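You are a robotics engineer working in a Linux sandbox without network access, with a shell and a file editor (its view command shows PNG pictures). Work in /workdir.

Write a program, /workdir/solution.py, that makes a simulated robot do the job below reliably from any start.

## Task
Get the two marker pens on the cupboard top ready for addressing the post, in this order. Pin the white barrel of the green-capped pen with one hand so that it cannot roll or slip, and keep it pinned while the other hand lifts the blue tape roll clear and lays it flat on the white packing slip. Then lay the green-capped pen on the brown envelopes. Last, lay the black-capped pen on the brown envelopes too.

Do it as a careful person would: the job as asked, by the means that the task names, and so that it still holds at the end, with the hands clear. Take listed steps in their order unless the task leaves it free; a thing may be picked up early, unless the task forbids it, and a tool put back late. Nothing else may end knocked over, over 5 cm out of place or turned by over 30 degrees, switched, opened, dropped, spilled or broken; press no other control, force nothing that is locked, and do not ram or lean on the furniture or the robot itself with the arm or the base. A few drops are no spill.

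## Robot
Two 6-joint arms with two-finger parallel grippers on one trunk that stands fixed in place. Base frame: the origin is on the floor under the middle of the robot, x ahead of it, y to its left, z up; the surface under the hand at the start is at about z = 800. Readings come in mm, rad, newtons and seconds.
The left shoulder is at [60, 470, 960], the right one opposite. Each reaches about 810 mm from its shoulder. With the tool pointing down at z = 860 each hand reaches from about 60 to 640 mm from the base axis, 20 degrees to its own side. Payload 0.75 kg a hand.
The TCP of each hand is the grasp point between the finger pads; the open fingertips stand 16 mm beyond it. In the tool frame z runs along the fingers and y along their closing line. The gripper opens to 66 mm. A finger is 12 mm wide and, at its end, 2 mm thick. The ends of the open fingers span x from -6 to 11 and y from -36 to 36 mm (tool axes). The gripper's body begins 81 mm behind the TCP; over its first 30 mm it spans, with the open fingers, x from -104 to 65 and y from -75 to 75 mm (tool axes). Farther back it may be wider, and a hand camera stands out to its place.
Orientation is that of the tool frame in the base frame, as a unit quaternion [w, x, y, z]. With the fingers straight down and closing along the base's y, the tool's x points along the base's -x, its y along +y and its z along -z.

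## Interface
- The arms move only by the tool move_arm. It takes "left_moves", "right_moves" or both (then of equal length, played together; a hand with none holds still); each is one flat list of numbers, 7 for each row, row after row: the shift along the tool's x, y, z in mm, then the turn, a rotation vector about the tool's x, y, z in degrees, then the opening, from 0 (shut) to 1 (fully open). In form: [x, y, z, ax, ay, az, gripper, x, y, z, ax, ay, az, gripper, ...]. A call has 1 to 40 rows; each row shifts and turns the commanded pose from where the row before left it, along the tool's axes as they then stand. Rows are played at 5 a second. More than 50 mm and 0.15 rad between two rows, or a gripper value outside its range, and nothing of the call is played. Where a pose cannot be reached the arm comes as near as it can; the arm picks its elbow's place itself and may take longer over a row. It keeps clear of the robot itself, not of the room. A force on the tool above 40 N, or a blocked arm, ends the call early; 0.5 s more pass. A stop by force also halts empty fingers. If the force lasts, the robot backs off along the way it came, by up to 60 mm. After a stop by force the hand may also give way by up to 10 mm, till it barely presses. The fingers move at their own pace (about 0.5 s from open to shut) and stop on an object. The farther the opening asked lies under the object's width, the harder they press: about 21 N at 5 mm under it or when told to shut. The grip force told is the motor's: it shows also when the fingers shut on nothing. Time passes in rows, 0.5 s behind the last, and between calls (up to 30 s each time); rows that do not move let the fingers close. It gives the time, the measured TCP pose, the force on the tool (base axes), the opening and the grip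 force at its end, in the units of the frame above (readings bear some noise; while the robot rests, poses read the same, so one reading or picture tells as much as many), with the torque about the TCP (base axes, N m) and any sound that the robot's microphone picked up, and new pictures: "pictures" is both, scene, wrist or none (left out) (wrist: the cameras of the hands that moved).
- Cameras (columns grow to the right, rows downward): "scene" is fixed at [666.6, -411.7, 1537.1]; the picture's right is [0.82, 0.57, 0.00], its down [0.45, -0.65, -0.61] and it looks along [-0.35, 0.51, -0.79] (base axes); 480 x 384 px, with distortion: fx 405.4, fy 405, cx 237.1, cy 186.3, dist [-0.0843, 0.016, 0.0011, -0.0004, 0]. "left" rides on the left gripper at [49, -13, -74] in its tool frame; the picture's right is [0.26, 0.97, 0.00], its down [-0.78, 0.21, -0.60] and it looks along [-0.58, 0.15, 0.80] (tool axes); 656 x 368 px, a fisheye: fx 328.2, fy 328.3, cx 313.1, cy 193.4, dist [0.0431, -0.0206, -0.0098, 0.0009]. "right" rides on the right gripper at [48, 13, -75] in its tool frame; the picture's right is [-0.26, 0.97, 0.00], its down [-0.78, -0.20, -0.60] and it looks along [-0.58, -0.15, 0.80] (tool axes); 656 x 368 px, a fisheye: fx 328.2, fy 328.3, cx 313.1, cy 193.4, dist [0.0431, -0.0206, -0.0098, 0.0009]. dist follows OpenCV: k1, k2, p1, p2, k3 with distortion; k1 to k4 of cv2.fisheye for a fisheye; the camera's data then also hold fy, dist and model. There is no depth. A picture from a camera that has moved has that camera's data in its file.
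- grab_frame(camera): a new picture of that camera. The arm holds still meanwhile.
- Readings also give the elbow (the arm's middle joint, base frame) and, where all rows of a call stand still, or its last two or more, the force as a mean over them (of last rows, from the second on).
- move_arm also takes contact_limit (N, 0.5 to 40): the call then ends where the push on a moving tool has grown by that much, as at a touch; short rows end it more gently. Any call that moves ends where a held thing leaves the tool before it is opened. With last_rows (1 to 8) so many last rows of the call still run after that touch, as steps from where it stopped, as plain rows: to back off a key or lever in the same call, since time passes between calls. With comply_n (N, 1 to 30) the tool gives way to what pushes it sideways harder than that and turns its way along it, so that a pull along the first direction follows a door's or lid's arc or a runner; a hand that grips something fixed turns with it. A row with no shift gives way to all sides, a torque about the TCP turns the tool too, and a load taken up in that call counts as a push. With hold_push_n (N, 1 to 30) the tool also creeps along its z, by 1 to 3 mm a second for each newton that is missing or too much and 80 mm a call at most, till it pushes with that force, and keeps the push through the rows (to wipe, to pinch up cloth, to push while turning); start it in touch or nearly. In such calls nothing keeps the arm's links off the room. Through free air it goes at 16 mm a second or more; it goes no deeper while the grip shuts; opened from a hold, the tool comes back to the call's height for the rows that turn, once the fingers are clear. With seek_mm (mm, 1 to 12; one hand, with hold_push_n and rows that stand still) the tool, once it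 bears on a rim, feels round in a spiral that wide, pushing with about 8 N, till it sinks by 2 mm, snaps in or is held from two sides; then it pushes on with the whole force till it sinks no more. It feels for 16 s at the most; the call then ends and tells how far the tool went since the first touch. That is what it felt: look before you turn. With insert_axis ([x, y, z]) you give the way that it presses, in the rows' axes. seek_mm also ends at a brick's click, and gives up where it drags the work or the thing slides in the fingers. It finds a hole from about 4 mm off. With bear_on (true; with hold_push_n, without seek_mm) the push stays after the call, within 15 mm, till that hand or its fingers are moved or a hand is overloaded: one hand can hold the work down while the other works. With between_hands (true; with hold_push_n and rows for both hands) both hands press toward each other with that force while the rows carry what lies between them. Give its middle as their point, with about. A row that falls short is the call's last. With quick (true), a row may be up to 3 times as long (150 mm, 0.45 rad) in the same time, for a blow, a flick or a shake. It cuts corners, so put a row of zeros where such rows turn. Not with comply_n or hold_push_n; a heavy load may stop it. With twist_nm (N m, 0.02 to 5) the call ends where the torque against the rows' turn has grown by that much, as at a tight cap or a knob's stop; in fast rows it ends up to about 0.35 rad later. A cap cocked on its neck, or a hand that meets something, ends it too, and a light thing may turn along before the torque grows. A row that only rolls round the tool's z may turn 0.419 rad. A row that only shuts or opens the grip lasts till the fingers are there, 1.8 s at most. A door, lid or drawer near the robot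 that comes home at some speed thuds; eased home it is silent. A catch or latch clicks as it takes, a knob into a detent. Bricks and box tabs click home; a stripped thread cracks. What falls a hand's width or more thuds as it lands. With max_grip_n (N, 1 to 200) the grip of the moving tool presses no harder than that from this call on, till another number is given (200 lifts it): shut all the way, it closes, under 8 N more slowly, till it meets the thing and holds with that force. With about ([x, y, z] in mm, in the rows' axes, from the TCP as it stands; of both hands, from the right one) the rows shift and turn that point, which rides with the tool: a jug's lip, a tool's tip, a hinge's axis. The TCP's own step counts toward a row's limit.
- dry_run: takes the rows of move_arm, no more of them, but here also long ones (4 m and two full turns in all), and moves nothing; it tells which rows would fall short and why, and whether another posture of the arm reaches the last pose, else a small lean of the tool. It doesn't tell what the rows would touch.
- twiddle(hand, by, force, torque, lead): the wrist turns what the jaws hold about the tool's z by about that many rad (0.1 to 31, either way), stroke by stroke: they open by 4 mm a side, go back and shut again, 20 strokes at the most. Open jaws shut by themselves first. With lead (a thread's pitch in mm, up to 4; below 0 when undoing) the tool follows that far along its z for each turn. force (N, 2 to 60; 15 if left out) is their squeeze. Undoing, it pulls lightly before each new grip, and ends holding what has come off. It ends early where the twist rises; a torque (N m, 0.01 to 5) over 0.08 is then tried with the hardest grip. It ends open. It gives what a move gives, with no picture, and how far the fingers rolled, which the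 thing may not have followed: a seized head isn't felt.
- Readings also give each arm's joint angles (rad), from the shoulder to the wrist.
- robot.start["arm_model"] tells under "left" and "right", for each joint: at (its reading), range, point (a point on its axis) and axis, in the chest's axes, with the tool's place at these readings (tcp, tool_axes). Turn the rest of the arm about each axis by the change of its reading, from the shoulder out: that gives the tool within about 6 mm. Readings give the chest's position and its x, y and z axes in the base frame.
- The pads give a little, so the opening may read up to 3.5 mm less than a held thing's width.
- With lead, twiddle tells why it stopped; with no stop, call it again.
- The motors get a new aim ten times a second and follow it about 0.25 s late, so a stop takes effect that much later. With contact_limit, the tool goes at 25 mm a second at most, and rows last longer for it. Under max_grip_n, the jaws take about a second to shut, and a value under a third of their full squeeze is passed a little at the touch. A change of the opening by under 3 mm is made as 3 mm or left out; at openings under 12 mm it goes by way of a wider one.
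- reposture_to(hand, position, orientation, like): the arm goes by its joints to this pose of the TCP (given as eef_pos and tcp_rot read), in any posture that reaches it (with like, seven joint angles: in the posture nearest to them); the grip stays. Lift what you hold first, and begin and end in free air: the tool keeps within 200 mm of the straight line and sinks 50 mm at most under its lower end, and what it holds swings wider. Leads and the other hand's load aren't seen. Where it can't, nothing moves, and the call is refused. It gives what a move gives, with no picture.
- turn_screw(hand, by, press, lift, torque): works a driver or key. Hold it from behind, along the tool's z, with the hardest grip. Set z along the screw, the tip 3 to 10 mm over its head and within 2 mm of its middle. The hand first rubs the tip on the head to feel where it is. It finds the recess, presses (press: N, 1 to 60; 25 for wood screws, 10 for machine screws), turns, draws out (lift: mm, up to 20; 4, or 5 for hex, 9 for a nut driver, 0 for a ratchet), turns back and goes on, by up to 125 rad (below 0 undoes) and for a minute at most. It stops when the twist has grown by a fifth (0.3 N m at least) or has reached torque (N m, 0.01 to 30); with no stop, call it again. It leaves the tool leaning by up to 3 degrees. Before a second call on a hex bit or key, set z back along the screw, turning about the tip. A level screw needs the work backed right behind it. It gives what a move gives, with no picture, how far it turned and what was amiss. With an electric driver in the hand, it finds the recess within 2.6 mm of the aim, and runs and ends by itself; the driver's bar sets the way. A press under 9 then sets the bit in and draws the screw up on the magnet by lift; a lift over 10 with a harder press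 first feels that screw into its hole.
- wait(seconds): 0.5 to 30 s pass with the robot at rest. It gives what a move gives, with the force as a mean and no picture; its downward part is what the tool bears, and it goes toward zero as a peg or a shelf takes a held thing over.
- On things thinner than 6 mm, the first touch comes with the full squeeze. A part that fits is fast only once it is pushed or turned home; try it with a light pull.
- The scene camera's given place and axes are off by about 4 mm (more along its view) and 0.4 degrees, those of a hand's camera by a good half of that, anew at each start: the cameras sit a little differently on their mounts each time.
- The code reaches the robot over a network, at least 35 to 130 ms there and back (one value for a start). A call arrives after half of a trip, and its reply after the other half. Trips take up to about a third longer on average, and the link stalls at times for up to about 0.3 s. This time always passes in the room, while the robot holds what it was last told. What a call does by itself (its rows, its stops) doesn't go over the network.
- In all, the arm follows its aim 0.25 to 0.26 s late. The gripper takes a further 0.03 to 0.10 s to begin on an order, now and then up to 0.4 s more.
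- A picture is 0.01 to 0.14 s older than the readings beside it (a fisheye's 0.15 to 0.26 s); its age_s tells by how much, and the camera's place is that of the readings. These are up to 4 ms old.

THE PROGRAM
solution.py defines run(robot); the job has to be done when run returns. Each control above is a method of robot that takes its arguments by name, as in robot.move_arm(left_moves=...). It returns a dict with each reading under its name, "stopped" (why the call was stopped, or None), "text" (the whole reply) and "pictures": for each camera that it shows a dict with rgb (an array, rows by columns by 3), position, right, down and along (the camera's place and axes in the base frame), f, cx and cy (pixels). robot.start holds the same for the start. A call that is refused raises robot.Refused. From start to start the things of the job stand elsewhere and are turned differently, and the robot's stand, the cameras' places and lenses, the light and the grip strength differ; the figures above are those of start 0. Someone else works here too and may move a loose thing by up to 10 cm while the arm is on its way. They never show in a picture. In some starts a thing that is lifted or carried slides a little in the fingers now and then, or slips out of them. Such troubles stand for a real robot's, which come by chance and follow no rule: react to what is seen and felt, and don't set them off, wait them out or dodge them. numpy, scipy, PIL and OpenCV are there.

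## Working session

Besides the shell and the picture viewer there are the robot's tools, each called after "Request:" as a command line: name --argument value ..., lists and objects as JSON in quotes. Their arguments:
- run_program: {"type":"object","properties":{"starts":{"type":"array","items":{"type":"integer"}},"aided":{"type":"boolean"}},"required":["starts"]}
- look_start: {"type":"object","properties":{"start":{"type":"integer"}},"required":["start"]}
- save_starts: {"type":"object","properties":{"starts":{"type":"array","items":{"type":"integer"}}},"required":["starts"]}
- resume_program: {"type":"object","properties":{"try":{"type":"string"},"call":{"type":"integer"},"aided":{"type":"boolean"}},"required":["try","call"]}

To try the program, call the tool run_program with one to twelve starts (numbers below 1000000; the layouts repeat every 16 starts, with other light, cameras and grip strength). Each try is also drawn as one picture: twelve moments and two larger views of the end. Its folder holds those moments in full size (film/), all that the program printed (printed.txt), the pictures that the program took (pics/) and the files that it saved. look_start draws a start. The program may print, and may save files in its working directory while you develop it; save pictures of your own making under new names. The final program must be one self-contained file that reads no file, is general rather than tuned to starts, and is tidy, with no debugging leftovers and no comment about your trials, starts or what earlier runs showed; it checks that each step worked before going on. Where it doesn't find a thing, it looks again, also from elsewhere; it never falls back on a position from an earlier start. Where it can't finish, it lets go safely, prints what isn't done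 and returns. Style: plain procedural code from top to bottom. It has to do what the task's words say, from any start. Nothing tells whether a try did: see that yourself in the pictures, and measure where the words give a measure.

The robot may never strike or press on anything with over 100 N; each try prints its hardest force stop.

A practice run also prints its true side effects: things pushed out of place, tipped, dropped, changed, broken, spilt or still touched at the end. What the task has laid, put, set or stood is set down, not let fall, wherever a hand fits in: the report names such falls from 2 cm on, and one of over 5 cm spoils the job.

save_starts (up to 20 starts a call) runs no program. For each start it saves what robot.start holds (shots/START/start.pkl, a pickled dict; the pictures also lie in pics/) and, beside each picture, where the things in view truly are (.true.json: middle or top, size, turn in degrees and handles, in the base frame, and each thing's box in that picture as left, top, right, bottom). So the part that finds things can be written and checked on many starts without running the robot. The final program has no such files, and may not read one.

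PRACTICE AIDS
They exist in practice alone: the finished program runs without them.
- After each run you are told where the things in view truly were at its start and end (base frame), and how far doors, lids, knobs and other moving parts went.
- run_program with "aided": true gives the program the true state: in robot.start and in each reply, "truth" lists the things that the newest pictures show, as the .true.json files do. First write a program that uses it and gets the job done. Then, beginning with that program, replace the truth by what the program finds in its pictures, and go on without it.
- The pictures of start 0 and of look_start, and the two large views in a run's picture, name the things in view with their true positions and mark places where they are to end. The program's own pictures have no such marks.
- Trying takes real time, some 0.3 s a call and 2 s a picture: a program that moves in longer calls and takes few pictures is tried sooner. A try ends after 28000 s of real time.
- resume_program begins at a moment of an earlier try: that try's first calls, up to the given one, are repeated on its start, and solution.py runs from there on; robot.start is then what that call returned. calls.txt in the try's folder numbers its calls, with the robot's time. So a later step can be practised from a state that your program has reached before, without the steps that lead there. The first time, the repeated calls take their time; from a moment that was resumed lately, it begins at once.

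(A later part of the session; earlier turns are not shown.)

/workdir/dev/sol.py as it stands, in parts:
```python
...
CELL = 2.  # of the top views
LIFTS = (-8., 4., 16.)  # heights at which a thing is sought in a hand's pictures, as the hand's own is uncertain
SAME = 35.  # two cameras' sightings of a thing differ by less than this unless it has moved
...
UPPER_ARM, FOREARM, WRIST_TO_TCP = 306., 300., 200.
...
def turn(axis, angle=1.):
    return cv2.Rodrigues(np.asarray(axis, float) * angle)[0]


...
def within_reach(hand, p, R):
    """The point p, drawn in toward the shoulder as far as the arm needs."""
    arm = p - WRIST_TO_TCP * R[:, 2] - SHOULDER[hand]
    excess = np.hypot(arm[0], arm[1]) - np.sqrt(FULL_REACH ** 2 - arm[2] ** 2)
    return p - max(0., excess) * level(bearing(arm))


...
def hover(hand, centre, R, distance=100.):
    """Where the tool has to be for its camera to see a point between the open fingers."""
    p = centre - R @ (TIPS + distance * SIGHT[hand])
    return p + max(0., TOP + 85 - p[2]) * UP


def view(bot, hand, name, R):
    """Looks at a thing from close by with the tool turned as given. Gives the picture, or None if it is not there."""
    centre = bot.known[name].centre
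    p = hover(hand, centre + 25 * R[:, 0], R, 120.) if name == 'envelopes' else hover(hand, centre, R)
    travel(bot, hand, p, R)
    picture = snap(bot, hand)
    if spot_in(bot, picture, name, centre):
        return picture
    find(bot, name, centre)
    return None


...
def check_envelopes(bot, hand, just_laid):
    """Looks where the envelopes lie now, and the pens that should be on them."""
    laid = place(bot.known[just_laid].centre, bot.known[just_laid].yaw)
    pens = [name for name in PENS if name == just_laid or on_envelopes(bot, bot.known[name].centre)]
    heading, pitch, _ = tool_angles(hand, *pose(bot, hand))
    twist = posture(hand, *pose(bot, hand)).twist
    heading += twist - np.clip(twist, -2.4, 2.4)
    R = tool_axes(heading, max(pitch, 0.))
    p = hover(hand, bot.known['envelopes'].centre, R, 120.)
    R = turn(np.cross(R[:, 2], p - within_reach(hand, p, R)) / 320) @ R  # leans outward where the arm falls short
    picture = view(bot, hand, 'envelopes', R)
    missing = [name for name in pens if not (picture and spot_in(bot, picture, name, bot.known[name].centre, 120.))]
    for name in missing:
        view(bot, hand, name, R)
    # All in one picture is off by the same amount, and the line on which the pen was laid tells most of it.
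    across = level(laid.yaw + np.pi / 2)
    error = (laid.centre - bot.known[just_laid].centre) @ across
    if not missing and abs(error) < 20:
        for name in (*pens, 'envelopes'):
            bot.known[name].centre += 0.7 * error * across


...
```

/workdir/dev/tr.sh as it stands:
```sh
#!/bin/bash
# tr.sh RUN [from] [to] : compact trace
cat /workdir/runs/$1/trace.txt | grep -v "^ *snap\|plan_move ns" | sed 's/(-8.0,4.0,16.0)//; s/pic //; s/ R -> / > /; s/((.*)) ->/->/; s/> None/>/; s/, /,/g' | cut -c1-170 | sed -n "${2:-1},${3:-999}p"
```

Request:
run_program --starts '[6012,6028,6044,6011,6000,6001,6002,6003,6004,6005,6006,6007]'

```text
start 6012: the program ran to its end; ended at 572 s after 372 calls; force stops 0; side effects: none; picture: runs/036_start6012/film.png
truly, at the start (base frame, mm): marker pen middle [400.0, 39.0, 809.0], turned 90.0 degrees; masking tape middle [401.0, 98.0, 822.0], turned -89.0 degrees; packing slip middle [415.0, 260.0, 800.0], turned 153.0 degrees; bundle of envelopes middle [557.0, -100.0, 807.0], turned 101.0 degrees; marker pen middle [601.0, 124.0, 809.0], turned -159.0 degrees; sponge middle [440.0, -300.0, 816.0]; right packing cupboard door middle [307.0, -153.0, 640.0], turned to 0.0 degrees (shut 0.0, open 108.0); spray bottle trigger middle [680.0, -303.0, 1025.0], turned to -0.0 degrees (shut 0.0, open 20.0); spray bottle middle [680.0, -340.0, 935.0], turned -90.0 degrees
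truly, at the end (base frame, mm): marker pen middle [539.0, -109.0, 823.0], turned 95.0 degrees; masking tape middle [423.0, 273.0, 813.0], turned -53.0 degrees; packing slip middle [415.0, 260.0, 800.0], turned 153.0 degrees; bundle of envelopes middle [550.0, -102.0, 807.0], turned 101.0 degrees; marker pen middle [583.0, -101.0, 823.0], turned 99.0 degrees; sponge middle [440.0, -300.0, 816.0]; right packing cupboard door middle [307.0, -153.0, 640.0], turned to 0.0 degrees (shut 0.0, open 108.0); left packing cupboard door middle [307.0, 393.0, 640.0], turned to 0.0 degrees (shut 0.0, open 108.0)
truly, parts that move: right packing cupboard door turns from 0 (shut) to 108 (open) degrees: 0 at the start, 0 to 0 on the way, 0 at the end; spray bottle trigger turns from 0 (shut) to 20 (open) degrees: -0 at the start, -0 to -0 on the way, -0 at the end; left packing cupboard door turns from 0 (shut) to 108 (open) degrees: 0 at the start, 0 to 0 on the way, 0 at the end
All done.

start 6028: the program ran to its end; ended at 445 s after 304 calls; force stops 0; side effects: none; picture: runs/036_start6028/film.png
truly, at the start (base frame, mm): marker pen middle [400.0, 39.0, 809.0], turned 90.0 degrees; masking tape middle [401.0, 98.0, 822.0], turned -89.0 degrees; packing slip middle [415.0, 260.0, 800.0], turned 153.0 degrees; bundle of envelopes middle [557.0, -100.0, 807.0], turned 101.0 degrees; marker pen middle [601.0, 124.0, 809.0], turned -159.0 degrees; sponge middle [440.0, -300.0, 816.0]; right packing cupboard door middle [307.0, -153.0, 640.0], turned to 0.0 degrees (shut 0.0, open 108.0)
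truly, at the end (base frame, mm): marker pen middle [541.0, -106.0, 823.0], turned 95.0 degrees; masking tape middle [415.0, 268.0, 813.0], turned -89.0 degrees; packing slip middle [415.0, 260.0, 800.0], turned 153.0 degrees; bundle of envelopes middle [556.0, -101.0, 807.0], turned 101.0 degrees; marker pen middle [589.0, -102.0, 823.0], turned 99.0 degrees; sponge middle [440.0, -300.0, 816.0]; right packing cupboard door middle [307.0, -153.0, 640.0], turned to 0.0 degrees (shut 0.0, open 108.0); left packing cupboard door middle [307.0, 393.0, 640.0], turned to 0.0 degrees (shut 0.0, open 108.0)
truly, parts that move: right packing cupboard door turns from 0 (shut) to 108 (open) degrees: 0 at the start, 0 to 0 on the way, 0 at the end; left packing cupboard door turns from 0 (shut) to 108 (open) degrees: 0 at the start, 0 to 0 on the way, 0 at the end; spray bottle trigger turns from 0 (shut) to 20 (open) degrees: -0 at the start, -0 to -0 on the way, -0 at the end
All done.

start 6044: the program ran to its end; ended at 436 s after 302 calls; force stops 0; side effects: none; picture: runs/036_start6044/film.png
truly, at the start (base frame, mm): marker pen middle [400.0, 39.0, 809.0], turned 90.0 degrees; masking tape middle [401.0, 98.0, 822.0], turned -89.0 degrees; packing slip middle [415.0, 260.0, 800.0], turned 153.0 degrees; bundle of envelopes middle [557.0, -100.0, 807.0], turned 101.0 degrees; marker pen middle [601.0, 124.0, 809.0], turned -159.0 degrees; sponge middle [440.0, -300.0, 816.0]; spray bottle trigger middle [680.0, -303.0, 1025.0], turned to -0.0 degrees (shut 0.0, open 20.0); right packing cupboard door middle [307.0, -153.0, 640.0], turned to 0.0 degrees (shut 0.0, open 108.0); packing tape roll middle [720.0, 356.0, 872.0], turned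 -90.0 degrees; spray bottle middle [680.0, -340.0, 935.0], turned -90.0 degrees; packing tape roll middle [720.0, 356.0, 824.0], turned -90.0 degrees
truly, at the end (base frame, mm): marker pen middle [541.0, -108.0, 823.0], turned 95.0 degrees; masking tape middle [411.0, 263.0, 813.0], turned -89.0 degrees; packing slip middle [416.0, 259.0, 800.0], turned 153.0 degrees; bundle of envelopes middle [557.0, -100.0, 807.0], turned 101.0 degrees; marker pen middle [583.0, -100.0, 823.0], turned 99.0 degrees; sponge middle [440.0, -300.0, 816.0]; right packing cupboard door middle [307.0, -153.0, 640.0], turned to 0.0 degrees (shut 0.0, open 108.0); left packing cupboard door middle [307.0, 393.0, 640.0], turned to 0.0 degrees (shut 0.0, open 108.0)
truly, parts that move: spray bottle trigger turns from 0 (shut) to 20 (open) degrees: -0 at the start, -0 to -0 on the way, -0 at the end; right packing cupboard door turns from 0 (shut) to 108 (open) degrees: 0 at the start, 0 to 0 on the way, 0 at the end; left packing cupboard door turns from 0 (shut) to 108 (open) degrees: 0 at the start, 0 to 0 on the way, 0 at the end
All done.

start 6011: the program ran to its end; ended at 407 s after 299 calls; force stops 0; side effects: none; picture: runs/036_start6011/film.png
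truly, at the start (base frame, mm): marker pen middle [400.0, -11.0, 809.0], turned 90.0 degrees; masking tape middle [401.0, 48.0, 822.0], turned -89.0 degrees; packing slip middle [521.0, 252.0, 800.0], turned 67.0 degrees; bundle of envelopes middle [536.0, -141.0, 807.0], turned -108.0 degrees; marker pen middle [534.0, 60.0, 809.0], turned -63.0 degrees; sponge middle [440.0, -350.0, 816.0]; right packing cupboard door middle [307.0, -203.0, 640.0], turned to 0.0 degrees (shut 0.0, open 108.0); spray bottle trigger middle [680.0, -353.0, 1025.0], turned to -0.0 degrees (shut 0.0, open 20.0)
truly, at the end (base frame, mm): marker pen middle [514.0, -132.0, 823.0], turned 73.0 degrees; masking tape middle [518.0, 254.0, 813.0], turned -88.0 degrees; packing slip middle [520.0, 252.0, 800.0], turned 67.0 degrees; bundle of envelopes middle [536.0, -141.0, 807.0], turned -108.0 degrees; marker pen middle [551.0, -149.0, 823.0], turned -108.0 degrees; sponge middle [440.0, -350.0, 816.0]; right packing cupboard door middle [307.0, -203.0, 640.0], turned to 0.0 degrees (shut 0.0, open 108.0); left packing cupboard door middle [307.0, 343.0, 640.0], turned to 0.0 degrees (shut 0.0, open 108.0)
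truly, parts that move: right packing cupboard door turns from 0 (shut) to 108 (open) degrees: 0 at the start, 0 to 0 on the way, 0 at the end; spray bottle trigger turns from 0 (shut) to 20 (open) degrees: -0 at the start, -0 to -0 on the way, -0 at the end; left packing cupboard door turns from 0 (shut) to 108 (open) degrees: 0 at the start, 0 to 0 on the way, 0 at the end
All done.

start 6000: the program ran to its end; ended at 350 s after 254 calls; force stops 0; side effects: none; picture: runs/036_start6000/film.png
truly, at the start (base frame, mm): marker pen middle [400.0, 39.0, 809.0], turned 90.0 degrees; masking tape middle [401.0, 98.0, 822.0], turned -89.0 degrees; packing slip middle [554.0, 229.0, 800.0], turned 1.0 degrees; bundle of envelopes middle [429.0, -128.0, 807.0], turned -7.0 degrees; marker pen middle [619.0, -43.0, 809.0], turned 101.0 degrees; sponge middle [440.0, -300.0, 816.0]; spray bottle trigger middle [680.0, -303.0, 1025.0], turned to -0.0 degrees (shut 0.0, open 20.0); right packing cupboard door middle [307.0, -153.0, 640.0], turned to 0.0 degrees (shut 0.0, open 108.0); spray bottle middle [680.0, -340.0, 935.0], turned -90.0 degrees
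truly, at the end (base frame, mm): marker pen middle [405.0, -145.0, 823.0], turned -8.0 degrees; masking tape middle [552.0, 228.0, 813.0], turned -46.0 degrees; packing slip middle [555.0, 229.0, 800.0], turned 1.0 degrees; bundle of envelopes middle [428.0, -137.0, 807.0], turned -7.0 degrees; marker pen middle [434.0, -98.0, 822.0], turned -4.0 degrees; sponge middle [440.0, -300.0, 816.0]; right packing cupboard door middle [307.0, -153.0, 640.0], turned to 0.0 degrees (shut 0.0, open 108.0); left packing cupboard door middle [307.0, 393.0, 640.0], turned to 0.0 degrees (shut 0.0, open 108.0)
truly, parts that move: spray bottle trigger turns from 0 (shut) to 20 (open) degrees: -0 at the start, -0 to -0 on the way, -0 at the end; right packing cupboard door turns from 0 (shut) to 108 (open) degrees: 0 at the start, 0 to 0 on the way, 0 at the end; left packing cupboard door turns from 0 (shut) to 108 (open) degrees: 0 at the start, 0 to 0 on the way, 0 at the end
All done.

start 6001: the program ran to its end; ended at 413 s after 298 calls; force stops 0; side effects: none; picture: runs/036_start6001/film.png
truly, at the start (base frame, mm): marker pen middle [450.0, 89.0, 809.0], turned 90.0 degrees; masking tape middle [451.0, 148.0, 822.0], turned -89.0 degrees; packing slip middle [557.0, 381.0, 800.0], turned 127.0 degrees; bundle of envelopes middle [510.0, -100.0, 807.0], turned 0.0 degrees; marker pen middle [602.0, 55.0, 809.0], turned -91.0 degrees; sponge middle [490.0, -250.0, 816.0]; right packing cupboard door middle [357.0, -103.0, 640.0], turned to 0.0 degrees (shut 0.0, open 108.0); spray bottle trigger middle [730.0, -253.0, 1025.0], turned to -0.0 degrees (shut 0.0, open 20.0)
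truly, at the end (base frame, mm): marker pen middle [501.0, -115.0, 823.0], turned -1.0 degrees; masking tape middle [557.0, 386.0, 813.0], turned -10.0 degrees; packing slip middle [557.0, 381.0, 800.0], turned 127.0 degrees; bundle of envelopes middle [508.0, -106.0, 807.0], turned 0.0 degrees; marker pen middle [489.0, -69.0, 823.0], turned -178.0 degrees; sponge middle [490.0, -250.0, 816.0]; right packing cupboard door middle [357.0, -103.0, 640.0], turned to 0.0 degrees (shut 0.0, open 108.0)
truly, parts that move: right packing cupboard door turns from 0 (shut) to 108 (open) degrees: 0 at the start, 0 to 0 on the way, 0 at the end; spray bottle trigger turns from 0 (shut) to 20 (open) degrees: -0 at the start, -0 to -0 on the way, -0 at the end; left packing cupboard door turns from 0 (shut) to 108 (open) degrees: 0 at the start, 0 to 0 on the way, 0 at the end
All done.

start 6002: the program ran to its end; ended at 402 s after 297 calls; force stops 0; side effects: none; picture: runs/036_start6002/film.png
truly, at the start (base frame, mm): marker pen middle [400.0, 39.0, 809.0], turned 90.0 degrees; masking tape middle [401.0, 98.0, 822.0], turned -89.0 degrees; packing slip middle [476.0, 228.0, 800.0], turned -49.0 degrees; bundle of envelopes middle [445.0, -166.0, 807.0], turned 2.0 degrees; marker pen middle [604.0, 99.0, 809.0], turned -98.0 degrees; sponge middle [440.0, -300.0, 816.0]; right packing cupboard door middle [307.0, -153.0, 640.0], turned to 0.0 degrees (shut 0.0, open 108.0); spray bottle trigger middle [680.0, -303.0, 1025.0], turned to -0.0 degrees (shut 0.0, open 20.0); spray bottle middle [680.0, -340.0, 935.0], turned -90.0 degrees
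truly, at the end (base frame, mm): marker pen middle [438.0, -184.0, 823.0], turned 4.0 degrees; masking tape middle [477.0, 228.0, 813.0], turned -59.0 degrees; packing slip middle [476.0, 228.0, 800.0], turned -49.0 degrees; bundle of envelopes middle [445.0, -166.0, 807.0], turned 2.0 degrees; marker pen middle [444.0, -144.0, 823.0], turned 3.0 degrees; sponge middle [440.0, -300.0, 816.0]; right packing cupboard door middle [307.0, -153.0, 640.0], turned to 0.0 degrees (shut 0.0, open 108.0); left packing cupboard door middle [307.0, 393.0, 640.0], turned to 0.0 degrees (shut 0.0, open 108.0)
truly, parts that move: right packing cupboard door turns from 0 (shut) to 108 (open) degrees: 0 at the start, 0 to 0 on the way, 0 at the end; spray bottle trigger turns from 0 (shut) to 20 (open) degrees: -0 at the start, -0 to -0 on the way, -0 at the end; left packing cupboard door turns from 0 (shut) to 108 (open) degrees: 0 at the start, 0 to 0 on the way, 0 at the end
All done.

start 6003: the program ran to its end; ended at 423 s after 295 calls; force stops 0; side effects: none; picture: runs/036_start6003/film.png
truly, at the start (base frame, mm): marker pen middle [400.0, 39.0, 809.0], turned 90.0 degrees; masking tape middle [400.0, 98.0, 823.0], turned -90.0 degrees; packing slip middle [432.0, 218.0, 800.0], turned -31.0 degrees; bundle of envelopes middle [456.0, -165.0, 807.0], turned 3.0 degrees; marker pen middle [573.0, 52.0, 809.0], turned -7.0 degrees; sponge middle [440.0, -300.0, 816.0]; right packing cupboard door middle [307.0, -153.0, 640.0], turned to 0.0 degrees (shut 0.0, open 108.0); packing tape roll middle [720.0, 356.0, 872.0], turned -90.0 degrees; left packing cupboard door middle [307.0, 393.0, 640.0], turned to 0.0 degrees (shut 0.0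, open 108.0)
truly, at the end (base frame, mm): marker pen middle [455.0, -194.0, 823.0], turned 8.0 degrees; masking tape middle [427.0, 228.0, 813.0], turned -74.0 degrees; packing slip middle [432.0, 218.0, 800.0], turned -30.0 degrees; bundle of envelopes middle [456.0, -165.0, 807.0], turned 3.0 degrees; marker pen middle [460.0, -151.0, 823.0], turned 4.0 degrees; sponge middle [440.0, -300.0, 816.0]; right packing cupboard door middle [307.0, -153.0, 640.0], turned to 0.0 degrees (shut 0.0, open 108.0); left packing cupboard door middle [307.0, 393.0, 640.0], turned to 0.0 degrees (shut 0.0, open 108.0)
truly, parts that move: right packing cupboard door turns from 0 (shut) to 108 (open) degrees: 0 at the start, 0 to 0 on the way, 0 at the end; left packing cupboard door turns from 0 (shut) to 108 (open) degrees: 0 at the start, 0 to 0 on the way, 0 at the end; spray bottle trigger turns from 0 (shut) to 20 (open) degrees: -0 at the start, -0 to -0 on the way, -0 at the end
All done.

start 6004: the program ran to its end; ended at 417 s after 307 calls; force stops 0; side effects: none; picture: runs/036_start6004/film.png
truly, at the start (base frame, mm): marker pen middle [400.0, 39.0, 809.0], turned 90.0 degrees; masking tape middle [401.0, 98.0, 822.0], turned -89.0 degrees; packing slip middle [462.0, 258.0, 800.0], turned 117.0 degrees; bundle of envelopes middle [472.0, -137.0, 807.0], turned 24.0 degrees; marker pen middle [591.0, 105.0, 809.0], turned -150.0 degrees; sponge middle [440.0, -300.0, 816.0]; right packing cupboard door middle [307.0, -153.0, 640.0], turned to 0.0 degrees (shut 0.0, open 108.0)
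truly, at the end (base frame, mm): marker pen middle [478.0, -168.0, 823.0], turned 22.0 degrees; masking tape middle [463.0, 265.0, 813.0], turned -90.0 degrees; packing slip middle [462.0, 258.0, 800.0], turned 117.0 degrees; bundle of envelopes middle [472.0, -137.0, 807.0], turned 24.0 degrees; marker pen middle [470.0, -117.0, 823.0], turned -158.0 degrees; sponge middle [440.0, -300.0, 816.0]; right packing cupboard door middle [307.0, -153.0, 640.0], turned to 0.0 degrees (shut 0.0, open 108.0); left packing cupboard door middle [307.0, 393.0, 640.0], turned to 0.0 degrees (shut 0.0, open 108.0)
truly, parts that move: right packing cupboard door turns from 0 (shut) to 108 (open) degrees: 0 at the start, 0 to 0 on the way, 0 at the end; left packing cupboard door turns from 0 (shut) to 108 (open) degrees: 0 at the start, 0 to 0 on the way, 0 at the end; spray bottle trigger turns from 0 (shut) to 20 (open) degrees: -0 at the start, -0 to -0 on the way, -0 at the end
All done.

start 6005: the program ran to its end; ended at 333 s after 239 calls; force stops 0; side effects: none; picture: runs/036_start6005/film.png
truly, at the start (base frame, mm): marker pen middle [400.0, -11.0, 809.0], turned 90.0 degrees; masking tape middle [401.0, 48.0, 822.0], turned -89.0 degrees; packing slip middle [528.0, 159.0, 800.0], turned -152.0 degrees; bundle of envelopes middle [434.0, -186.0, 807.0], turned 172.0 degrees; marker pen middle [584.0, -59.0, 809.0], turned -162.0 degrees; sponge middle [440.0, -350.0, 816.0]; spray bottle trigger middle [680.0, -353.0, 1025.0], turned to -0.0 degrees (shut 0.0, open 20.0); right packing cupboard door middle [307.0, -203.0, 640.0], turned to 0.0 degrees (shut 0.0, open 108.0)
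truly, at the end (base frame, mm): marker pen middle [429.0, -201.0, 823.0], turned 172.0 degrees; masking tape middle [526.0, 162.0, 813.0], turned -74.0 degrees; packing slip middle [528.0, 159.0, 800.0], turned -152.0 degrees; bundle of envelopes middle [433.0, -187.0, 807.0], turned 172.0 degrees; marker pen middle [434.0, -151.0, 823.0], turned 172.0 degrees; sponge middle [440.0, -350.0, 816.0]; right packing cupboard door middle [307.0, -203.0, 640.0], turned to 0.0 degrees (shut 0.0, open 108.0); left packing cupboard door middle [307.0, 343.0, 640.0], turned to 0.0 degrees (shut 0.0, open 108.0)
truly, parts that move: spray bottle trigger turns from 0 (shut) to 20 (open) degrees: -0 at the start, -0 to -0 on the way, -0 at the end; right packing cupboard door turns from 0 (shut) to 108 (open) degrees: 0 at the start, 0 to 0 on the way, 0 at the end; left packing cupboard door turns from 0 (shut) to 108 (open) degrees: 0 at the start, 0 to 0 on the way, 0 at the end
All done.

start 6006: the program ran to its end; ended at 364 s after 269 calls; force stops 0; side effects: none; picture: runs/036_start6006/film.png
truly, at the start (base frame, mm): marker pen middle [400.0, -11.0, 809.0], turned 90.0 degrees; masking tape middle [401.0, 48.0, 822.0], turned -89.0 degrees; packing slip middle [566.0, 275.0, 800.0], turned 83.0 degrees; bundle of envelopes middle [485.0, -188.0, 807.0], turned 177.0 degrees; marker pen middle [544.0, -44.0, 809.0], turned -116.0 degrees; sponge middle [440.0, -350.0, 816.0]; right packing cupboard door middle [307.0, -203.0, 640.0], turned to 0.0 degrees (shut 0.0, open 108.0); spray bottle trigger middle [680.0, -353.0, 1025.0], turned to -0.0 degrees (shut 0.0, open 20.0)
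truly, at the end (base frame, mm): marker pen middle [485.0, -212.0, 823.0], turned -7.0 degrees; masking tape middle [565.0, 278.0, 813.0], turned 2.0 degrees; packing slip middle [566.0, 275.0, 800.0], turned 83.0 degrees; bundle of envelopes middle [482.0, -190.0, 807.0], turned 177.0 degrees; marker pen middle [488.0, -175.0, 823.0], turned 176.0 degrees; sponge middle [440.0, -350.0, 816.0]; right packing cupboard door middle [307.0, -203.0, 640.0], turned to 0.0 degrees (shut 0.0, open 108.0); left packing cupboard door middle [307.0, 343.0, 640.0], turned to 0.0 degrees (shut 0.0, open 108.0)
truly, parts that move: right packing cupboard door turns from 0 (shut) to 108 (open) degrees: 0 at the start, 0 to 0 on the way, 0 at the end; spray bottle trigger turns from 0 (shut) to 20 (open) degrees: -0 at the start, -0 to -0 on the way, -0 at the end; left packing cupboard door turns from 0 (shut) to 108 (open) degrees: 0 at the start, 0 to 0 on the way, 0 at the end
The green-capped pen slipped out of the fingers.
All done.

start 6007: the program ran to its end; ended at 386 s after 284 calls; force stops 0; side effects: none; picture: runs/036_start6007/film.png
truly, at the start (base frame, mm): marker pen middle [400.0, 39.0, 809.0], turned 90.0 degrees; masking tape middle [401.0, 98.0, 822.0], turned -89.0 degrees; packing slip middle [568.0, 284.0, 800.0], turned 74.0 degrees; bundle of envelopes middle [506.0, -128.0, 807.0], turned 174.0 degrees; marker pen middle [549.0, 60.0, 809.0], turned -112.0 degrees; sponge middle [440.0, -300.0, 816.0]; packing tape roll middle [720.0, 356.0, 872.0], turned -90.0 degrees; left packing cupboard door middle [307.0, 393.0, 640.0], turned to 0.0 degrees (shut 0.0, open 108.0); packing tape roll middle [720.0, 356.0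, 824.0], turned -90.0 degrees
truly, at the end (base frame, mm): marker pen middle [515.0, -163.0, 824.0], turned -5.0 degrees; masking tape middle [564.0, 294.0, 813.0], turned -43.0 degrees; packing slip middle [568.0, 284.0, 800.0], turned 74.0 degrees; bundle of envelopes middle [506.0, -128.0, 807.0], turned 174.0 degrees; marker pen middle [527.0, -116.0, 823.0], turned 175.0 degrees; sponge middle [440.0, -300.0, 816.0]; right packing cupboard door middle [307.0, -153.0, 640.0], turned to 0.0 degrees (shut 0.0, open 108.0); left packing cupboard door middle [307.0, 393.0, 640.0], turned to 0.0 degrees (shut 0.0, open 108.0)
truly, parts that move: left packing cupboard door turns from 0 (shut) to 108 (open) degrees: 0 at the start, 0 to 0 on the way, 0 at the end; right packing cupboard door turns from 0 (shut) to 108 (open) degrees: 0 at the start, 0 to 0 on the way, 0 at the end; spray bottle trigger turns from 0 (shut) to 20 (open) degrees: -0 at the start, -0 to -0 on the way, -0 at the end
The green-capped pen slipped out of the fingers.
All done.
```

```bash
cd /workdir/dev && ./tr.sh 036_start6000 | sed -n '/^measure_env/,$p' | grep -v "plan_move\|travel" | cut -c1-130 | tail -62; echo; ./tr.sh 036_start6012 | grep "^ \?\(take\|bring\|} take\|} bring\|} tape_miss\|rests\|find\|STOP\|SOUND\)" | cut -c1-110
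```

```text
  creep right [379,122,827] > True @[379.3,121.6,822.8] [273,-30,0] F[-12,-18,2] w45.4 t209 #160
  grip right 0 -> @[379.1,121.7,822.2] [273,-30,0] F[-5,-8,1] w15.5 t210 #161
 } take -> True 
 bring green [right off0 turn180 pitch-30 slant[0,0] <[419,-146,823] y352>] envelopes {
  creep right [379,122,868] > True @[378.4,121.4,864.8] [273,-30,-1] F[1,1,-8] w15.5 t218 #169
  carry right [415,-146,868] > True @[414.8,-146.2,881.0] [172,-30,0] F[10,15,-3] w15.5 t226 #173
  has_moved envelopes {
   search envelopes [430,-126,807] 12.0 yaws=[3,3,3,3,3] -> <[430,-126,807] y172 s0.82> 
   search envelopes [422,-124,807] 130.0 (0.0) doubted=() -> <[430,-126,807] y172 s0.82> 
  } has_moved -> False 
  creep right [415,-146,848] > True @[415.7,-145.2,848.3] [172,-30,0] F[3,4,6] w15.5 t232 #180
  press_down right 2 -> 831.0 @[416.3,-145.0,831.0] [172,-30,0] F[-2,-1,7] w15.5 t246 #183
  grip right 32.0 -> @[414.9,-146.2,831.0] [172,-30,0] F[0,-2,-1] w31.3 t248 #185
  creep right [416,-145,861] > True @[416.5,-144.7,859.0] [172,-30,0] F[-1,-2,-9] w31.7 t252 #190
 } bring -> True 
 check_envelopes right green {
  search envelopes [422,-124,807] 170.0  doubted=() -> <[422,-138,799] y176 s0.62> 
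  search green [419,-160,823] 120.0  doubted=() -> <[403,-148,813] y356 s0.92> 
  fit green <[403,-148,813] y356 s0.92> -> <[402,-148,810] y355 a0.77> 
 } check_envelopes -> 
 rests_on_envelopes green -> True 
} lay_pen -> 
lay_pen black {
 take black [right off0 turn180 pitch-39 slant[-30,6] <[425,-105,823] y356>] {
  search black [612,-50,809] 170.0  doubted=() -> <[612,-60,825] y96 s0.96> 
  fit black <[612,-60,825] y96 s0.96> -> <[625,-48,815] y99 a0.66> 
  creep right [622,-54,851] > True @[619.5,-53.5,849.7] [250,-39,6] F[7,4,3] w65.5 t274 #201
   search black [625,-48,809] 22.0 [-10,0,10] (1.7) -> <[619,-48,819] y99 s0.30> 
   fit black <[619,-48,819] y99 s0.30> -> <[617,-49,816] y103 a0.57> 
  confirm right black -> True 
  creep right [614,-55,839] > True @[614.1,-57.4,834.0] [252,-39,6] F[12,6,3] w59.4 t278 #206
  press_down right 2 -> 824.8 @[616.0,-56.0,824.8] [252,-39,6] F[5,0,8] w59.8 t287 #208
  creep right [614,-55,842] > True @[615.1,-54.4,840.5] [253,-39,6] F[29,16,-5] w59.4 t293 #214
  creep right [614,-55,826] > True @[613.8,-56.1,824.7] [253,-39,6] F[-22,-12,2] w59.4 t298 #219
  grip right 0 -> @[614.0,-56.2,824.8] [253,-39,6] F[-12,-8,4] w15.1 t300 #220
 } take -> True 
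 bring black [right off0 turn180 pitch-39 slant[-30,6] <[425,-105,823] y356>] envelopes {
  creep right [614,-56,871] > True @[614.5,-55.7,869.5] [253,-39,6] F[23,12,-4] w15.5 t308 #228
  carry right [419,-105,871] > True @[417.8,-106.7,880.4] [176,-39,0] F[9,15,-4] w15.5 t314 #232
  has_moved envelopes {
   search envelopes [430,-137,807] 28.0 yaws=[3,3,3,3,3] -> <[428,-135,807] y172 s0.64> 
   search envelopes [423,-135,807] 130.0 (0.0) doubted=() -> <[429,-135,807] y172 s0.64> 
  } has_moved -> False 
  creep right [419,-105,848] > True @[419.6,-105.8,848.0] [176,-39,0] F[1,0,5] w15.5 t321 #239
  press_down right 2 -> 834.4 @[419.9,-105.1,834.4] [176,-39,0] F[-1,-2,7] w15.5 t334 #242
  grip right 32.0 -> @[418.8,-107.0,833.6] [176,-39,0] F[0,-3,0] w31.7 t337 #244
  creep right [420,-105,864] > True @[418.9,-103.9,862.8] [176,-39,0] F[-1,-1,-10] w31.7 t342 #249
 } bring -> True 
 check_envelopes right black {
  search envelopes [423,-135,807] 170.0  doubted=() -> <[409,-135,799] y176 s0.56> 
  search green [388,-145,823] 120.0  doubted=() -> <[394,-145,825] y356 s0.92> 
  fit green <[394,-145,825] y356 s0.92> -> <[396,-146,818] y355 a0.76> 
  search black [411,-105,823] 120.0  doubted=() -> <[427,-95,813] y0 s0.90> 
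  fit black <[427,-95,813] y0 s0.90> -> <[430,-96,804] y-2 a0.58> 
 } check_envelopes -> 
 rests_on_envelopes black -> True 
} lay_pen -> 
rests_on_envelopes green -> True 
 search tape [550,232,814] -> <[550,226,812] y0 s1.00> 
scene_place tape -> [550,226,812] 
withdraw  {
} withdraw -> 

 find tape {
 find envelopes {
 find slip {
 find black {
 find green [412,104,822] 110.0 ease=0.2 {
 take green [right off-36 turn0 pitch20 slant[0,0] ] {
 } take -> True 
 take tape [left off47 turn-90 pitch0 slant[90,0] <[426,270,812] y120>] {
 } take -> True 
 bring tape [left off47 turn-90 pitch0 slant[90,0] <[426,270,812] y120>] slip {
 } bring -> True 
 } tape_miss -> 15.5 
 take green [right off0 turn0 pitch20 slant[0,0] <[539,-103,823] y100>] {
 } take -> False 
 take green [left off0 turn180 pitch10 slant[0,0] <[396,6,809] y80>] {
 } take -> True 
 bring green [left off0 turn180 pitch10 slant[0,0] <[396,6,809] y80>] {
 } bring -> True 
 take green [right off0 turn0 pitch10 slant[0,0] <[539,-103,823] y100>] {
 } take -> True 
 bring green [right off0 turn0 pitch10 slant[0,0] <[539,-103,823] y100>] envelopes {
 } bring -> True 
 rests_on_envelopes green -> True 
 take black [left off0 turn180 pitch29 slant[-10,0] <[396,-64,809] y160>] {
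 } take -> True 
 bring black [left off0 turn180 pitch29 slant[-10,0] <[396,-64,809] y160>] {
 } bring -> True 
 take black [right off0 turn0 pitch20 slant[0,0] <[584,-98,823] y104>] {
 } take -> True 
 bring black [right off0 turn0 pitch20 slant[0,0] <[584,-98,823] y104>] envelopes {
 } bring -> True 
 rests_on_envelopes black -> True 
rests_on_envelopes green -> True 
```

```bash
cd /workdir/dev && python - <<'E'
s=open('sol.py').read()
def rep(a,b):
    global s
    assert s.count(a)==1,a
    s=s.replace(a,b)
rep("p = hover(hand, centre + 25 * R[:, 0], R, 120.) if name","p = hover(hand, centre + 25 * R[:, 0], R, OVERVIEW) if name")
rep('''    p = hover(hand, bot.known['envelopes'].centre, R, 120.)
    R = turn(np.cross(R[:, 2], p - within_reach(hand, p, R)) / 320) @ R  # leans outward where the arm falls short
''','''    p = hover(hand, bot.known['envelopes'].centre, R, OVERVIEW)
    shortfall = p - within_reach(hand, p, R)
    R = turn(np.cross(R[:, 2], shortfall) / (WRIST_TO_TCP + OVERVIEW)) @ R  # leaning outward makes up for it
''')
rep('''LIFTS = (''','''OVERVIEW = 120.  # from the fingertips to the envelopes while a hand's camera looks at them
LIFTS = (''')
open('sol.py','w').write(s)
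E
grep -v "s move_arm$\|s grab_frame$" ../runs/029_start5022/calls.txt | head; cat ../runs/029_start5022/printed.txt; ls ../runs/029_start5022/film ../runs/029_start5022/pics | grep png | tr '\n' ' '; awk '{printf "%s:%.1f%s ", $1, $2-p, ($4=="grab_frame"?"G":""); p=$2}' ../runs/029_start5022/calls.txt | cut -c1-3000; grep -h STOP ../runs/0[23]*/trace.txt | sort | uniq -c | head
```

```text
All done.
00_0s.png 01_5s.png 02_35s.png 03_58s.png 04_81s.png 05_116s.png 06_133s.png 07_168s.png 08_201s.png 09_248s.png 10_326s.png 11_341s.png 000_left.png 000_right.png 000_scene.png 003_scene.png 004_scene.png 005_scene.png 006_scene.png 007_scene.png 012_right.png 022_right.png 050_left.png 058_left.png 079_scene.png 103_left.png 108_scene.png 109_scene.png 124_scene.png 125_scene.png 129_right.png 135_right.png 143_right.png 175_scene.png 198_right.png 209_left.png 215_left.png 222_left.png 226_scene.png 230_right.png 236_right.png 265_scene.png 286_right.png 290_scene.png 1:1.6 2:1.7 3:0.0G 4:0.2G 5:0.6G 6:0.9G 7:1.8G 8:1.3 9:3.9 10:1.5 11:0.0G 12:3.8 13:1.0 14:0.9 15:0.9 16:1.0 17:0.9 18:0.8 19:0.0G 20:1.1 21:0.8 22:4.5 23:4.6 24:0.9 25:0.9 26:1.0 27:0.9 28:1.0 29:0.7 30:1.0 31:0.9 32:0.9 33:1.0 34:0.7 35:0.8 36:1.5 37:4.5 38:0.9 39:6.4 40:1.1 41:0.0G 42:2.0 43:0.7 44:0.9 45:1.0 46:0.9 47:0.8 48:0.0G 49:1.1 50:1.0 51:0.9 52:0.7 53:0.8 54:1.5 55:1.0 56:0.9 57:1.1 58:1.0 59:0.9 60:0.9 61:0.8 62:1.2 63:2.3 64:1.5 65:0.8 66:0.0G 67:1.3 68:1.0 69:0.9 70:0.9 71:1.0 72:0.7 73:0.8 74:4.5 75:4.5 76:0.8 77:1.5 78:1.0 79:0.9 80:0.9 81:1.0 82:0.7 83:1.2 84:1.1 85:0.7 86:0.1G 87:1.7 88:5.0 89:0.7 90:0.0G 91:1.1G 92:0.8 93:2.2 94:0.9 95:1.0 96:0.9 97:1.0 98:0.9 99:0.9 100:1.4 101:1.3 102:3.8 103:0.7 104:0.1G 105:0.1G 106:1.0 107:1.9 108:0.9 109:0.1G 110:1.9 111:3.5 112:1.4 113:0.7 114:0.1G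 115:3.9 116:1.0 117:0.9 118:1.0 119:0.7 120:0.7 121:0.1G 122:1.3 123:4.5 124:4.6 125:0.9 126:0.9 127:1.0 128:0.9 129:0.9 130:1.0 131:0.9 132:1.0 133:0.9 134:1.0 135:0.7 136:1.5 137:1.0 138:0.9 139:1.0 140:1.0 141:1.1 142:0.9 143:1.0 144:0.7 145:1.2 146:3.5 147:1.6 148:0.7 149:0.1G 150:1.2 151:0.9 152:1.0 153:0.9 154:1.0 155:0.7 156:0.7 157:4.6 158:4.5 159:0.7 160:1.6 161:0.9 162:1.2 163:0.9 164:0.9 165:1.0 166:0.7 167:1.2 168:1.3 169:0.7 170:0.1G 171:5.2 172:1.9 173:0.7 174:0.8 175:7.1 176:1.8 177:0.7 178:0.8 179:0.0G 180:3.6 181:0.9 182:1.1 183:1.0 184:0.7 185:0.1G 186:1.5 187:1.1 188:0.8 189:0.9 190:0.7 191:0.1G 192:3.5 193:7.1 194:0.8 195:0.0G 196:4.1 197:1.9 198:2.3 199:0.0G 200:4.0 201:0.9 202:0.9 203:0.7 204:0.1G 205:1.1 206:4.5 207:4.6 208:0.9 209:0.9 210:1.0 211:0.9 212:1.0 213:1.1 214:0.9 215:0.9 216:0.8 217:0.7 218:2.0 219:0.9 220:1.0 221:0.9 222:0.9 223:1.0 224:0.9 225:0.9 226:0.9 227:1.2 228:1.7 229:1.4 230:0.7 231:0.0G 232:1.3 233:1.0 234:0.9 235:1.0 236:0.9 237:0.8 238:4.5 239:4.5 240:0.8 241:1.5 242:1.1 243:0.9 244:0.9 245:1.0 246:0.9 247:1.2 248:1.9 249:0.7 250:0.8 251:0.0G 252:3.7 253:1.7 254:0.7 255:0.1G 
      1    STOP #145 stopped in row 5 (right hand): the held thing left the tool; the commanded pose is now the measured one
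      1    STOP #148 stopped in row 12 (right hand): the held thing left the tool; the commanded pose is now the measured one
      1    STOP #336 stopped in row 1 (left hand): the held thing left the tool; the commanded pose is now the measured one
      1    STOP #56 stopped in row 2 (left hand): the held thing left the tool; the commanded pose is now the measured one
      1   STOP #254 stopped in row 1 (left hand): the held thing left the tool; the commanded pose is now the measured one
```

View /workdir/runs/029_start5022/film.png

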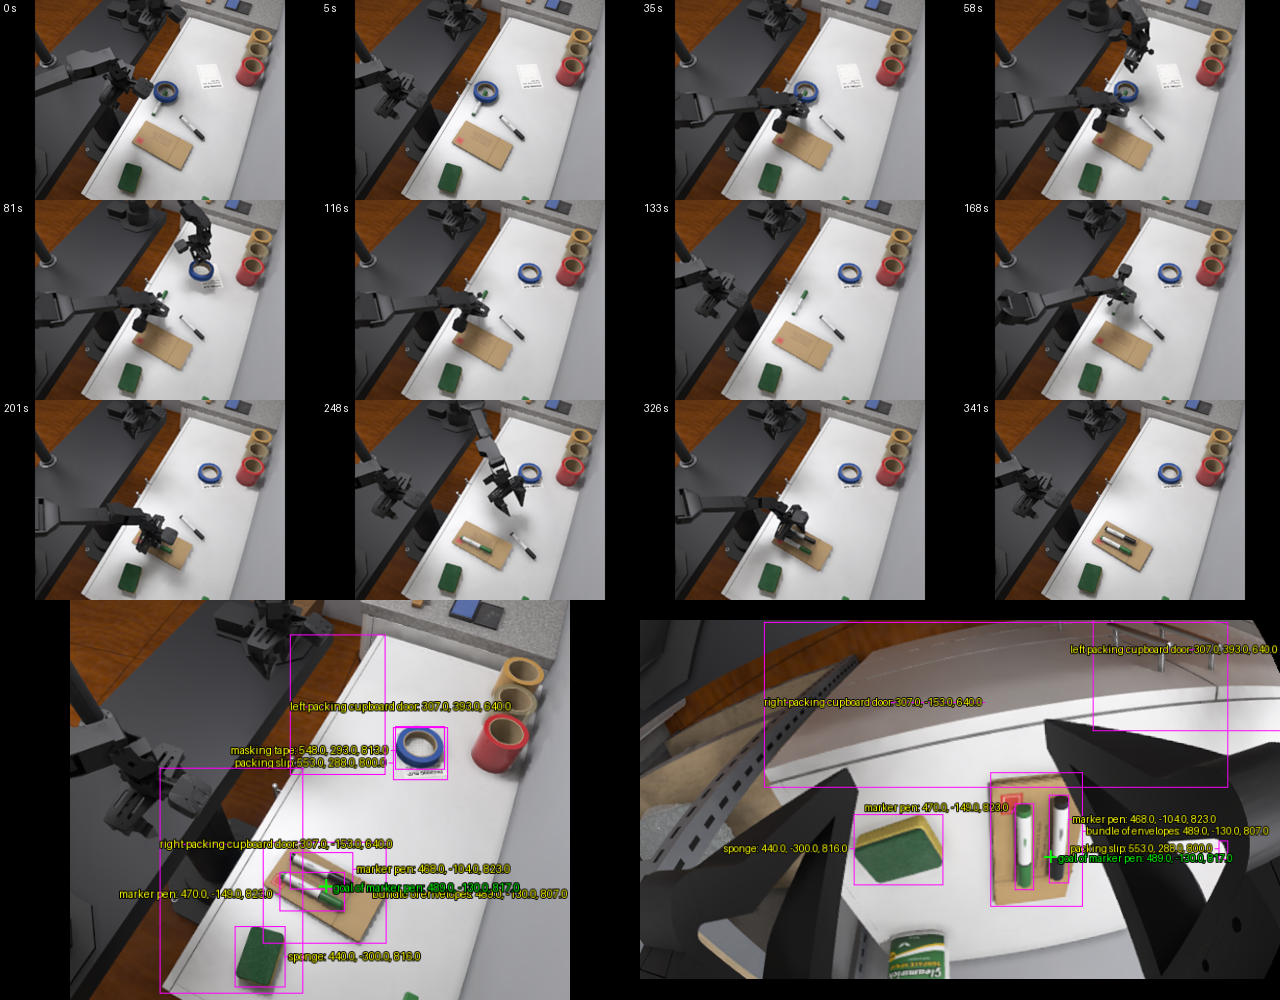

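```bash
cd /workdir && cat > solution.py <<'E'
def run(robot):
    s = robot.start
    print(s.get('stopped'), s['left_eef_pos'], s['left_contact_force'], s['left_joint angles'])
E
```

```text
(no output)
```

Request:
resume_program --try "029_start5022" --call 186

```text
start 5022: the program ran to its end; ended at 245 s after 0 calls; force stops 0; side effects: none; picture: runs/037_start5022/film.png
truly, at the start (base frame, mm): marker pen middle [400.0, 39.0, 809.0], turned 90.0 degrees; masking tape middle [401.0, 98.0, 822.0], turned -89.0 degrees; packing slip middle [552.0, 288.0, 800.0], turned -149.0 degrees; bundle of envelopes middle [489.0, -127.0, 807.0], turned 176.0 degrees; marker pen middle [570.0, -10.0, 809.0], turned -24.0 degrees; sponge middle [440.0, -300.0, 816.0]; right packing cupboard door middle [307.0, -153.0, 640.0], turned to 0.0 degrees (shut 0.0, open 108.0); spray bottle trigger middle [680.0, -303.0, 1025.0], turned to -0.0 degrees (shut 0.0, open 20.0); spray bottle middle [680.0, -340.0, 935.0], turned -90.0 degrees
truly, at the end (base frame, mm): marker pen middle [470.0, -147.0, 823.0], turned -1.0 degrees; masking tape middle [548.0, 293.0, 813.0], turned -44.0 degrees; packing slip middle [553.0, 288.0, 800.0], turned -149.0 degrees; bundle of envelopes middle [489.0, -127.0, 807.0], turned 176.0 degrees; marker pen middle [639.0, -65.0, 809.0], turned -25.0 degrees; sponge middle [440.0, -300.0, 816.0]; spray bottle trigger middle [680.0, -303.0, 1025.0], turned to -0.0 degrees (shut 0.0, open 20.0); spray bottle middle [680.0, -340.0, 935.0], turned -90.0 degrees; right packing cupboard door middle [307.0, -153.0, 640.0], turned to 0.0 degrees (shut 0.0, open 108.0); packing tape roll middle [720.0, 356.0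, 872.0], turned -90.0 degrees; packing tape roll middle [720.0, 356.0, 824.0], turned -90.0 degrees
truly, parts that move: right packing cupboard door turns from 0 (shut) to 108 (open) degrees: 0 at the start, 0 to 0 on the way, 0 at the end; spray bottle trigger turns from 0 (shut) to 20 (open) degrees: -0 at the start, -0 to -0 on the way, -0 at the end; left packing cupboard door turns from 0 (shut) to 108 (open) degrees: 0 at the start, 0 to 0 on the way, 0 at the end
None [561.9, 2.5, 863.7] [-5.5, 5.5, -7.4] [0.819, 1.023, 0.0, 0.663, -0.297, 0.939, -2.623]
```

Request:
resume_program --try "029_start5022" --call 187

```text
start 5022: the program ran to its end; ended at 246 s after 0 calls; force stops 0; side effects: none; picture: runs/038_start5022/film.png
truly, at the start (base frame, mm): marker pen middle [400.0, 39.0, 809.0], turned 90.0 degrees; masking tape middle [401.0, 98.0, 822.0], turned -89.0 degrees; packing slip middle [552.0, 288.0, 800.0], turned -149.0 degrees; bundle of envelopes middle [489.0, -127.0, 807.0], turned 176.0 degrees; marker pen middle [570.0, -10.0, 809.0], turned -24.0 degrees; sponge middle [440.0, -300.0, 816.0]; right packing cupboard door middle [307.0, -153.0, 640.0], turned to 0.0 degrees (shut 0.0, open 108.0); spray bottle trigger middle [680.0, -303.0, 1025.0], turned to -0.0 degrees (shut 0.0, open 20.0); spray bottle middle [680.0, -340.0, 935.0], turned -90.0 degrees
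truly, at the end (base frame, mm): marker pen middle [470.0, -147.0, 823.0], turned -1.0 degrees; masking tape middle [548.0, 293.0, 813.0], turned -44.0 degrees; packing slip middle [553.0, 288.0, 800.0], turned -149.0 degrees; bundle of envelopes middle [489.0, -127.0, 807.0], turned 176.0 degrees; marker pen middle [639.0, -65.0, 809.0], turned -25.0 degrees; sponge middle [440.0, -300.0, 816.0]; spray bottle trigger middle [680.0, -303.0, 1025.0], turned to -0.0 degrees (shut 0.0, open 20.0); spray bottle middle [680.0, -340.0, 935.0], turned -90.0 degrees; packing tape roll middle [720.0, 356.0, 872.0], turned -90.0 degrees; right packing cupboard door middle [307.0, -153.0, 640.0], turned to 0.0 degrees (shut 0.0, open 108.0); packing tape roll middle [720.0, 356.0, 824.0], turned -90.0 degrees
truly, parts that move: right packing cupboard door turns from 0 (shut) to 108 (open) degrees: 0 at the start, 0 to 0 on the way, 0 at the end; spray bottle trigger turns from 0 (shut) to 20 (open) degrees: -0 at the start, -0 to -0 on the way, -0 at the end
None [564.9, -1.1, 895.2] [24.8, -26.8, -0.4] [0.819, 0.979, 0.0, 0.661, -0.295, 0.934, -2.621]
```

Request:
resume_program --try "029_start5022" --call 189

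```text
start 5022: the program ran to its end; ended at 248 s after 0 calls; force stops 1, the hardest at 40 N; side effects: none; picture: runs/039_start5022/film.png
truly, at the start (base frame, mm): marker pen middle [400.0, 39.0, 809.0], turned 90.0 degrees; masking tape middle [401.0, 98.0, 822.0], turned -89.0 degrees; packing slip middle [552.0, 288.0, 800.0], turned -149.0 degrees; bundle of envelopes middle [489.0, -127.0, 807.0], turned 176.0 degrees; marker pen middle [570.0, -10.0, 809.0], turned -24.0 degrees; sponge middle [440.0, -300.0, 816.0]; right packing cupboard door middle [307.0, -153.0, 640.0], turned to 0.0 degrees (shut 0.0, open 108.0); spray bottle trigger middle [680.0, -303.0, 1025.0], turned to -0.0 degrees (shut 0.0, open 20.0); spray bottle middle [680.0, -340.0, 935.0], turned -90.0 degrees
truly, at the end (base frame, mm): marker pen middle [470.0, -147.0, 823.0], turned -1.0 degrees; masking tape middle [548.0, 293.0, 813.0], turned -44.0 degrees; packing slip middle [553.0, 288.0, 800.0], turned -149.0 degrees; bundle of envelopes middle [489.0, -127.0, 807.0], turned 176.0 degrees; marker pen middle [639.0, -65.0, 809.0], turned -25.0 degrees; sponge middle [440.0, -300.0, 816.0]; spray bottle trigger middle [680.0, -303.0, 1025.0], turned to -0.0 degrees (shut 0.0, open 20.0); spray bottle middle [680.0, -340.0, 935.0], turned -90.0 degrees; packing tape roll middle [720.0, 356.0, 872.0], turned -90.0 degrees; packing tape roll middle [720.0, 356.0, 824.0], turned -90.0 degrees; right packing cupboard door middle [307.0, -153.0, 640.0], turned to 0.0 degrees (shut 0.0, open 108.0)
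truly, parts that move: right packing cupboard door turns from 0 (shut) to 108 (open) degrees: 0 at the start, 0 to 0 on the way, 0 at the end; spray bottle trigger turns from 0 (shut) to 20 (open) degrees: -0 at the start, -0 to -0 on the way, -0 at the end
None [554.3, 15.4, 897.4] [22.9, -25.1, 0.1] [0.812, 0.878, 0.0, 0.84, -0.298, 0.88, -2.615]
```

Request:
resume_program --try "029_start5022" --call 188

```text
start 5022: the program ran to its end; ended at 247 s after 0 calls; force stops 1, the hardest at 40 N; side effects: none; picture: runs/040_start5022/film.png
truly, at the start (base frame, mm): marker pen middle [400.0, 39.0, 809.0], turned 90.0 degrees; masking tape middle [401.0, 98.0, 822.0], turned -89.0 degrees; packing slip middle [552.0, 288.0, 800.0], turned -149.0 degrees; bundle of envelopes middle [489.0, -127.0, 807.0], turned 176.0 degrees; marker pen middle [570.0, -10.0, 809.0], turned -24.0 degrees; sponge middle [440.0, -300.0, 816.0]; right packing cupboard door middle [307.0, -153.0, 640.0], turned to 0.0 degrees (shut 0.0, open 108.0); spray bottle trigger middle [680.0, -303.0, 1025.0], turned to -0.0 degrees (shut 0.0, open 20.0); spray bottle middle [680.0, -340.0, 935.0], turned -90.0 degrees
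truly, at the end (base frame, mm): marker pen middle [470.0, -147.0, 823.0], turned -1.0 degrees; masking tape middle [548.0, 293.0, 813.0], turned -44.0 degrees; packing slip middle [553.0, 288.0, 800.0], turned -149.0 degrees; bundle of envelopes middle [489.0, -127.0, 807.0], turned 176.0 degrees; marker pen middle [639.0, -65.0, 809.0], turned -25.0 degrees; sponge middle [440.0, -300.0, 816.0]; spray bottle trigger middle [680.0, -303.0, 1025.0], turned to -0.0 degrees (shut 0.0, open 20.0); spray bottle middle [680.0, -340.0, 935.0], turned -90.0 degrees; packing tape roll middle [720.0, 356.0, 872.0], turned -90.0 degrees; right packing cupboard door middle [307.0, -153.0, 640.0], turned to 0.0 degrees (shut 0.0, open 108.0); packing tape roll middle [720.0, 356.0, 824.0], turned -90.0 degrees
truly, parts that move: right packing cupboard door turns from 0 (shut) to 108 (open) degrees: 0 at the start, 0 to 0 on the way, 0 at the end; spray bottle trigger turns from 0 (shut) to 20 (open) degrees: -0 at the start, -0 to -0 on the way, -0 at the end
stopped in row 1 (left hand): the force on the tool passed its limit at 40 N (the readings are from after the stop); the commanded pose is now the measured one [563.9, -0.0, 899.7] [-19.8, 21.1, -1.6] [0.819, 0.96, 0.0, 0.684, -0.297, 0.925, -2.62]
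```

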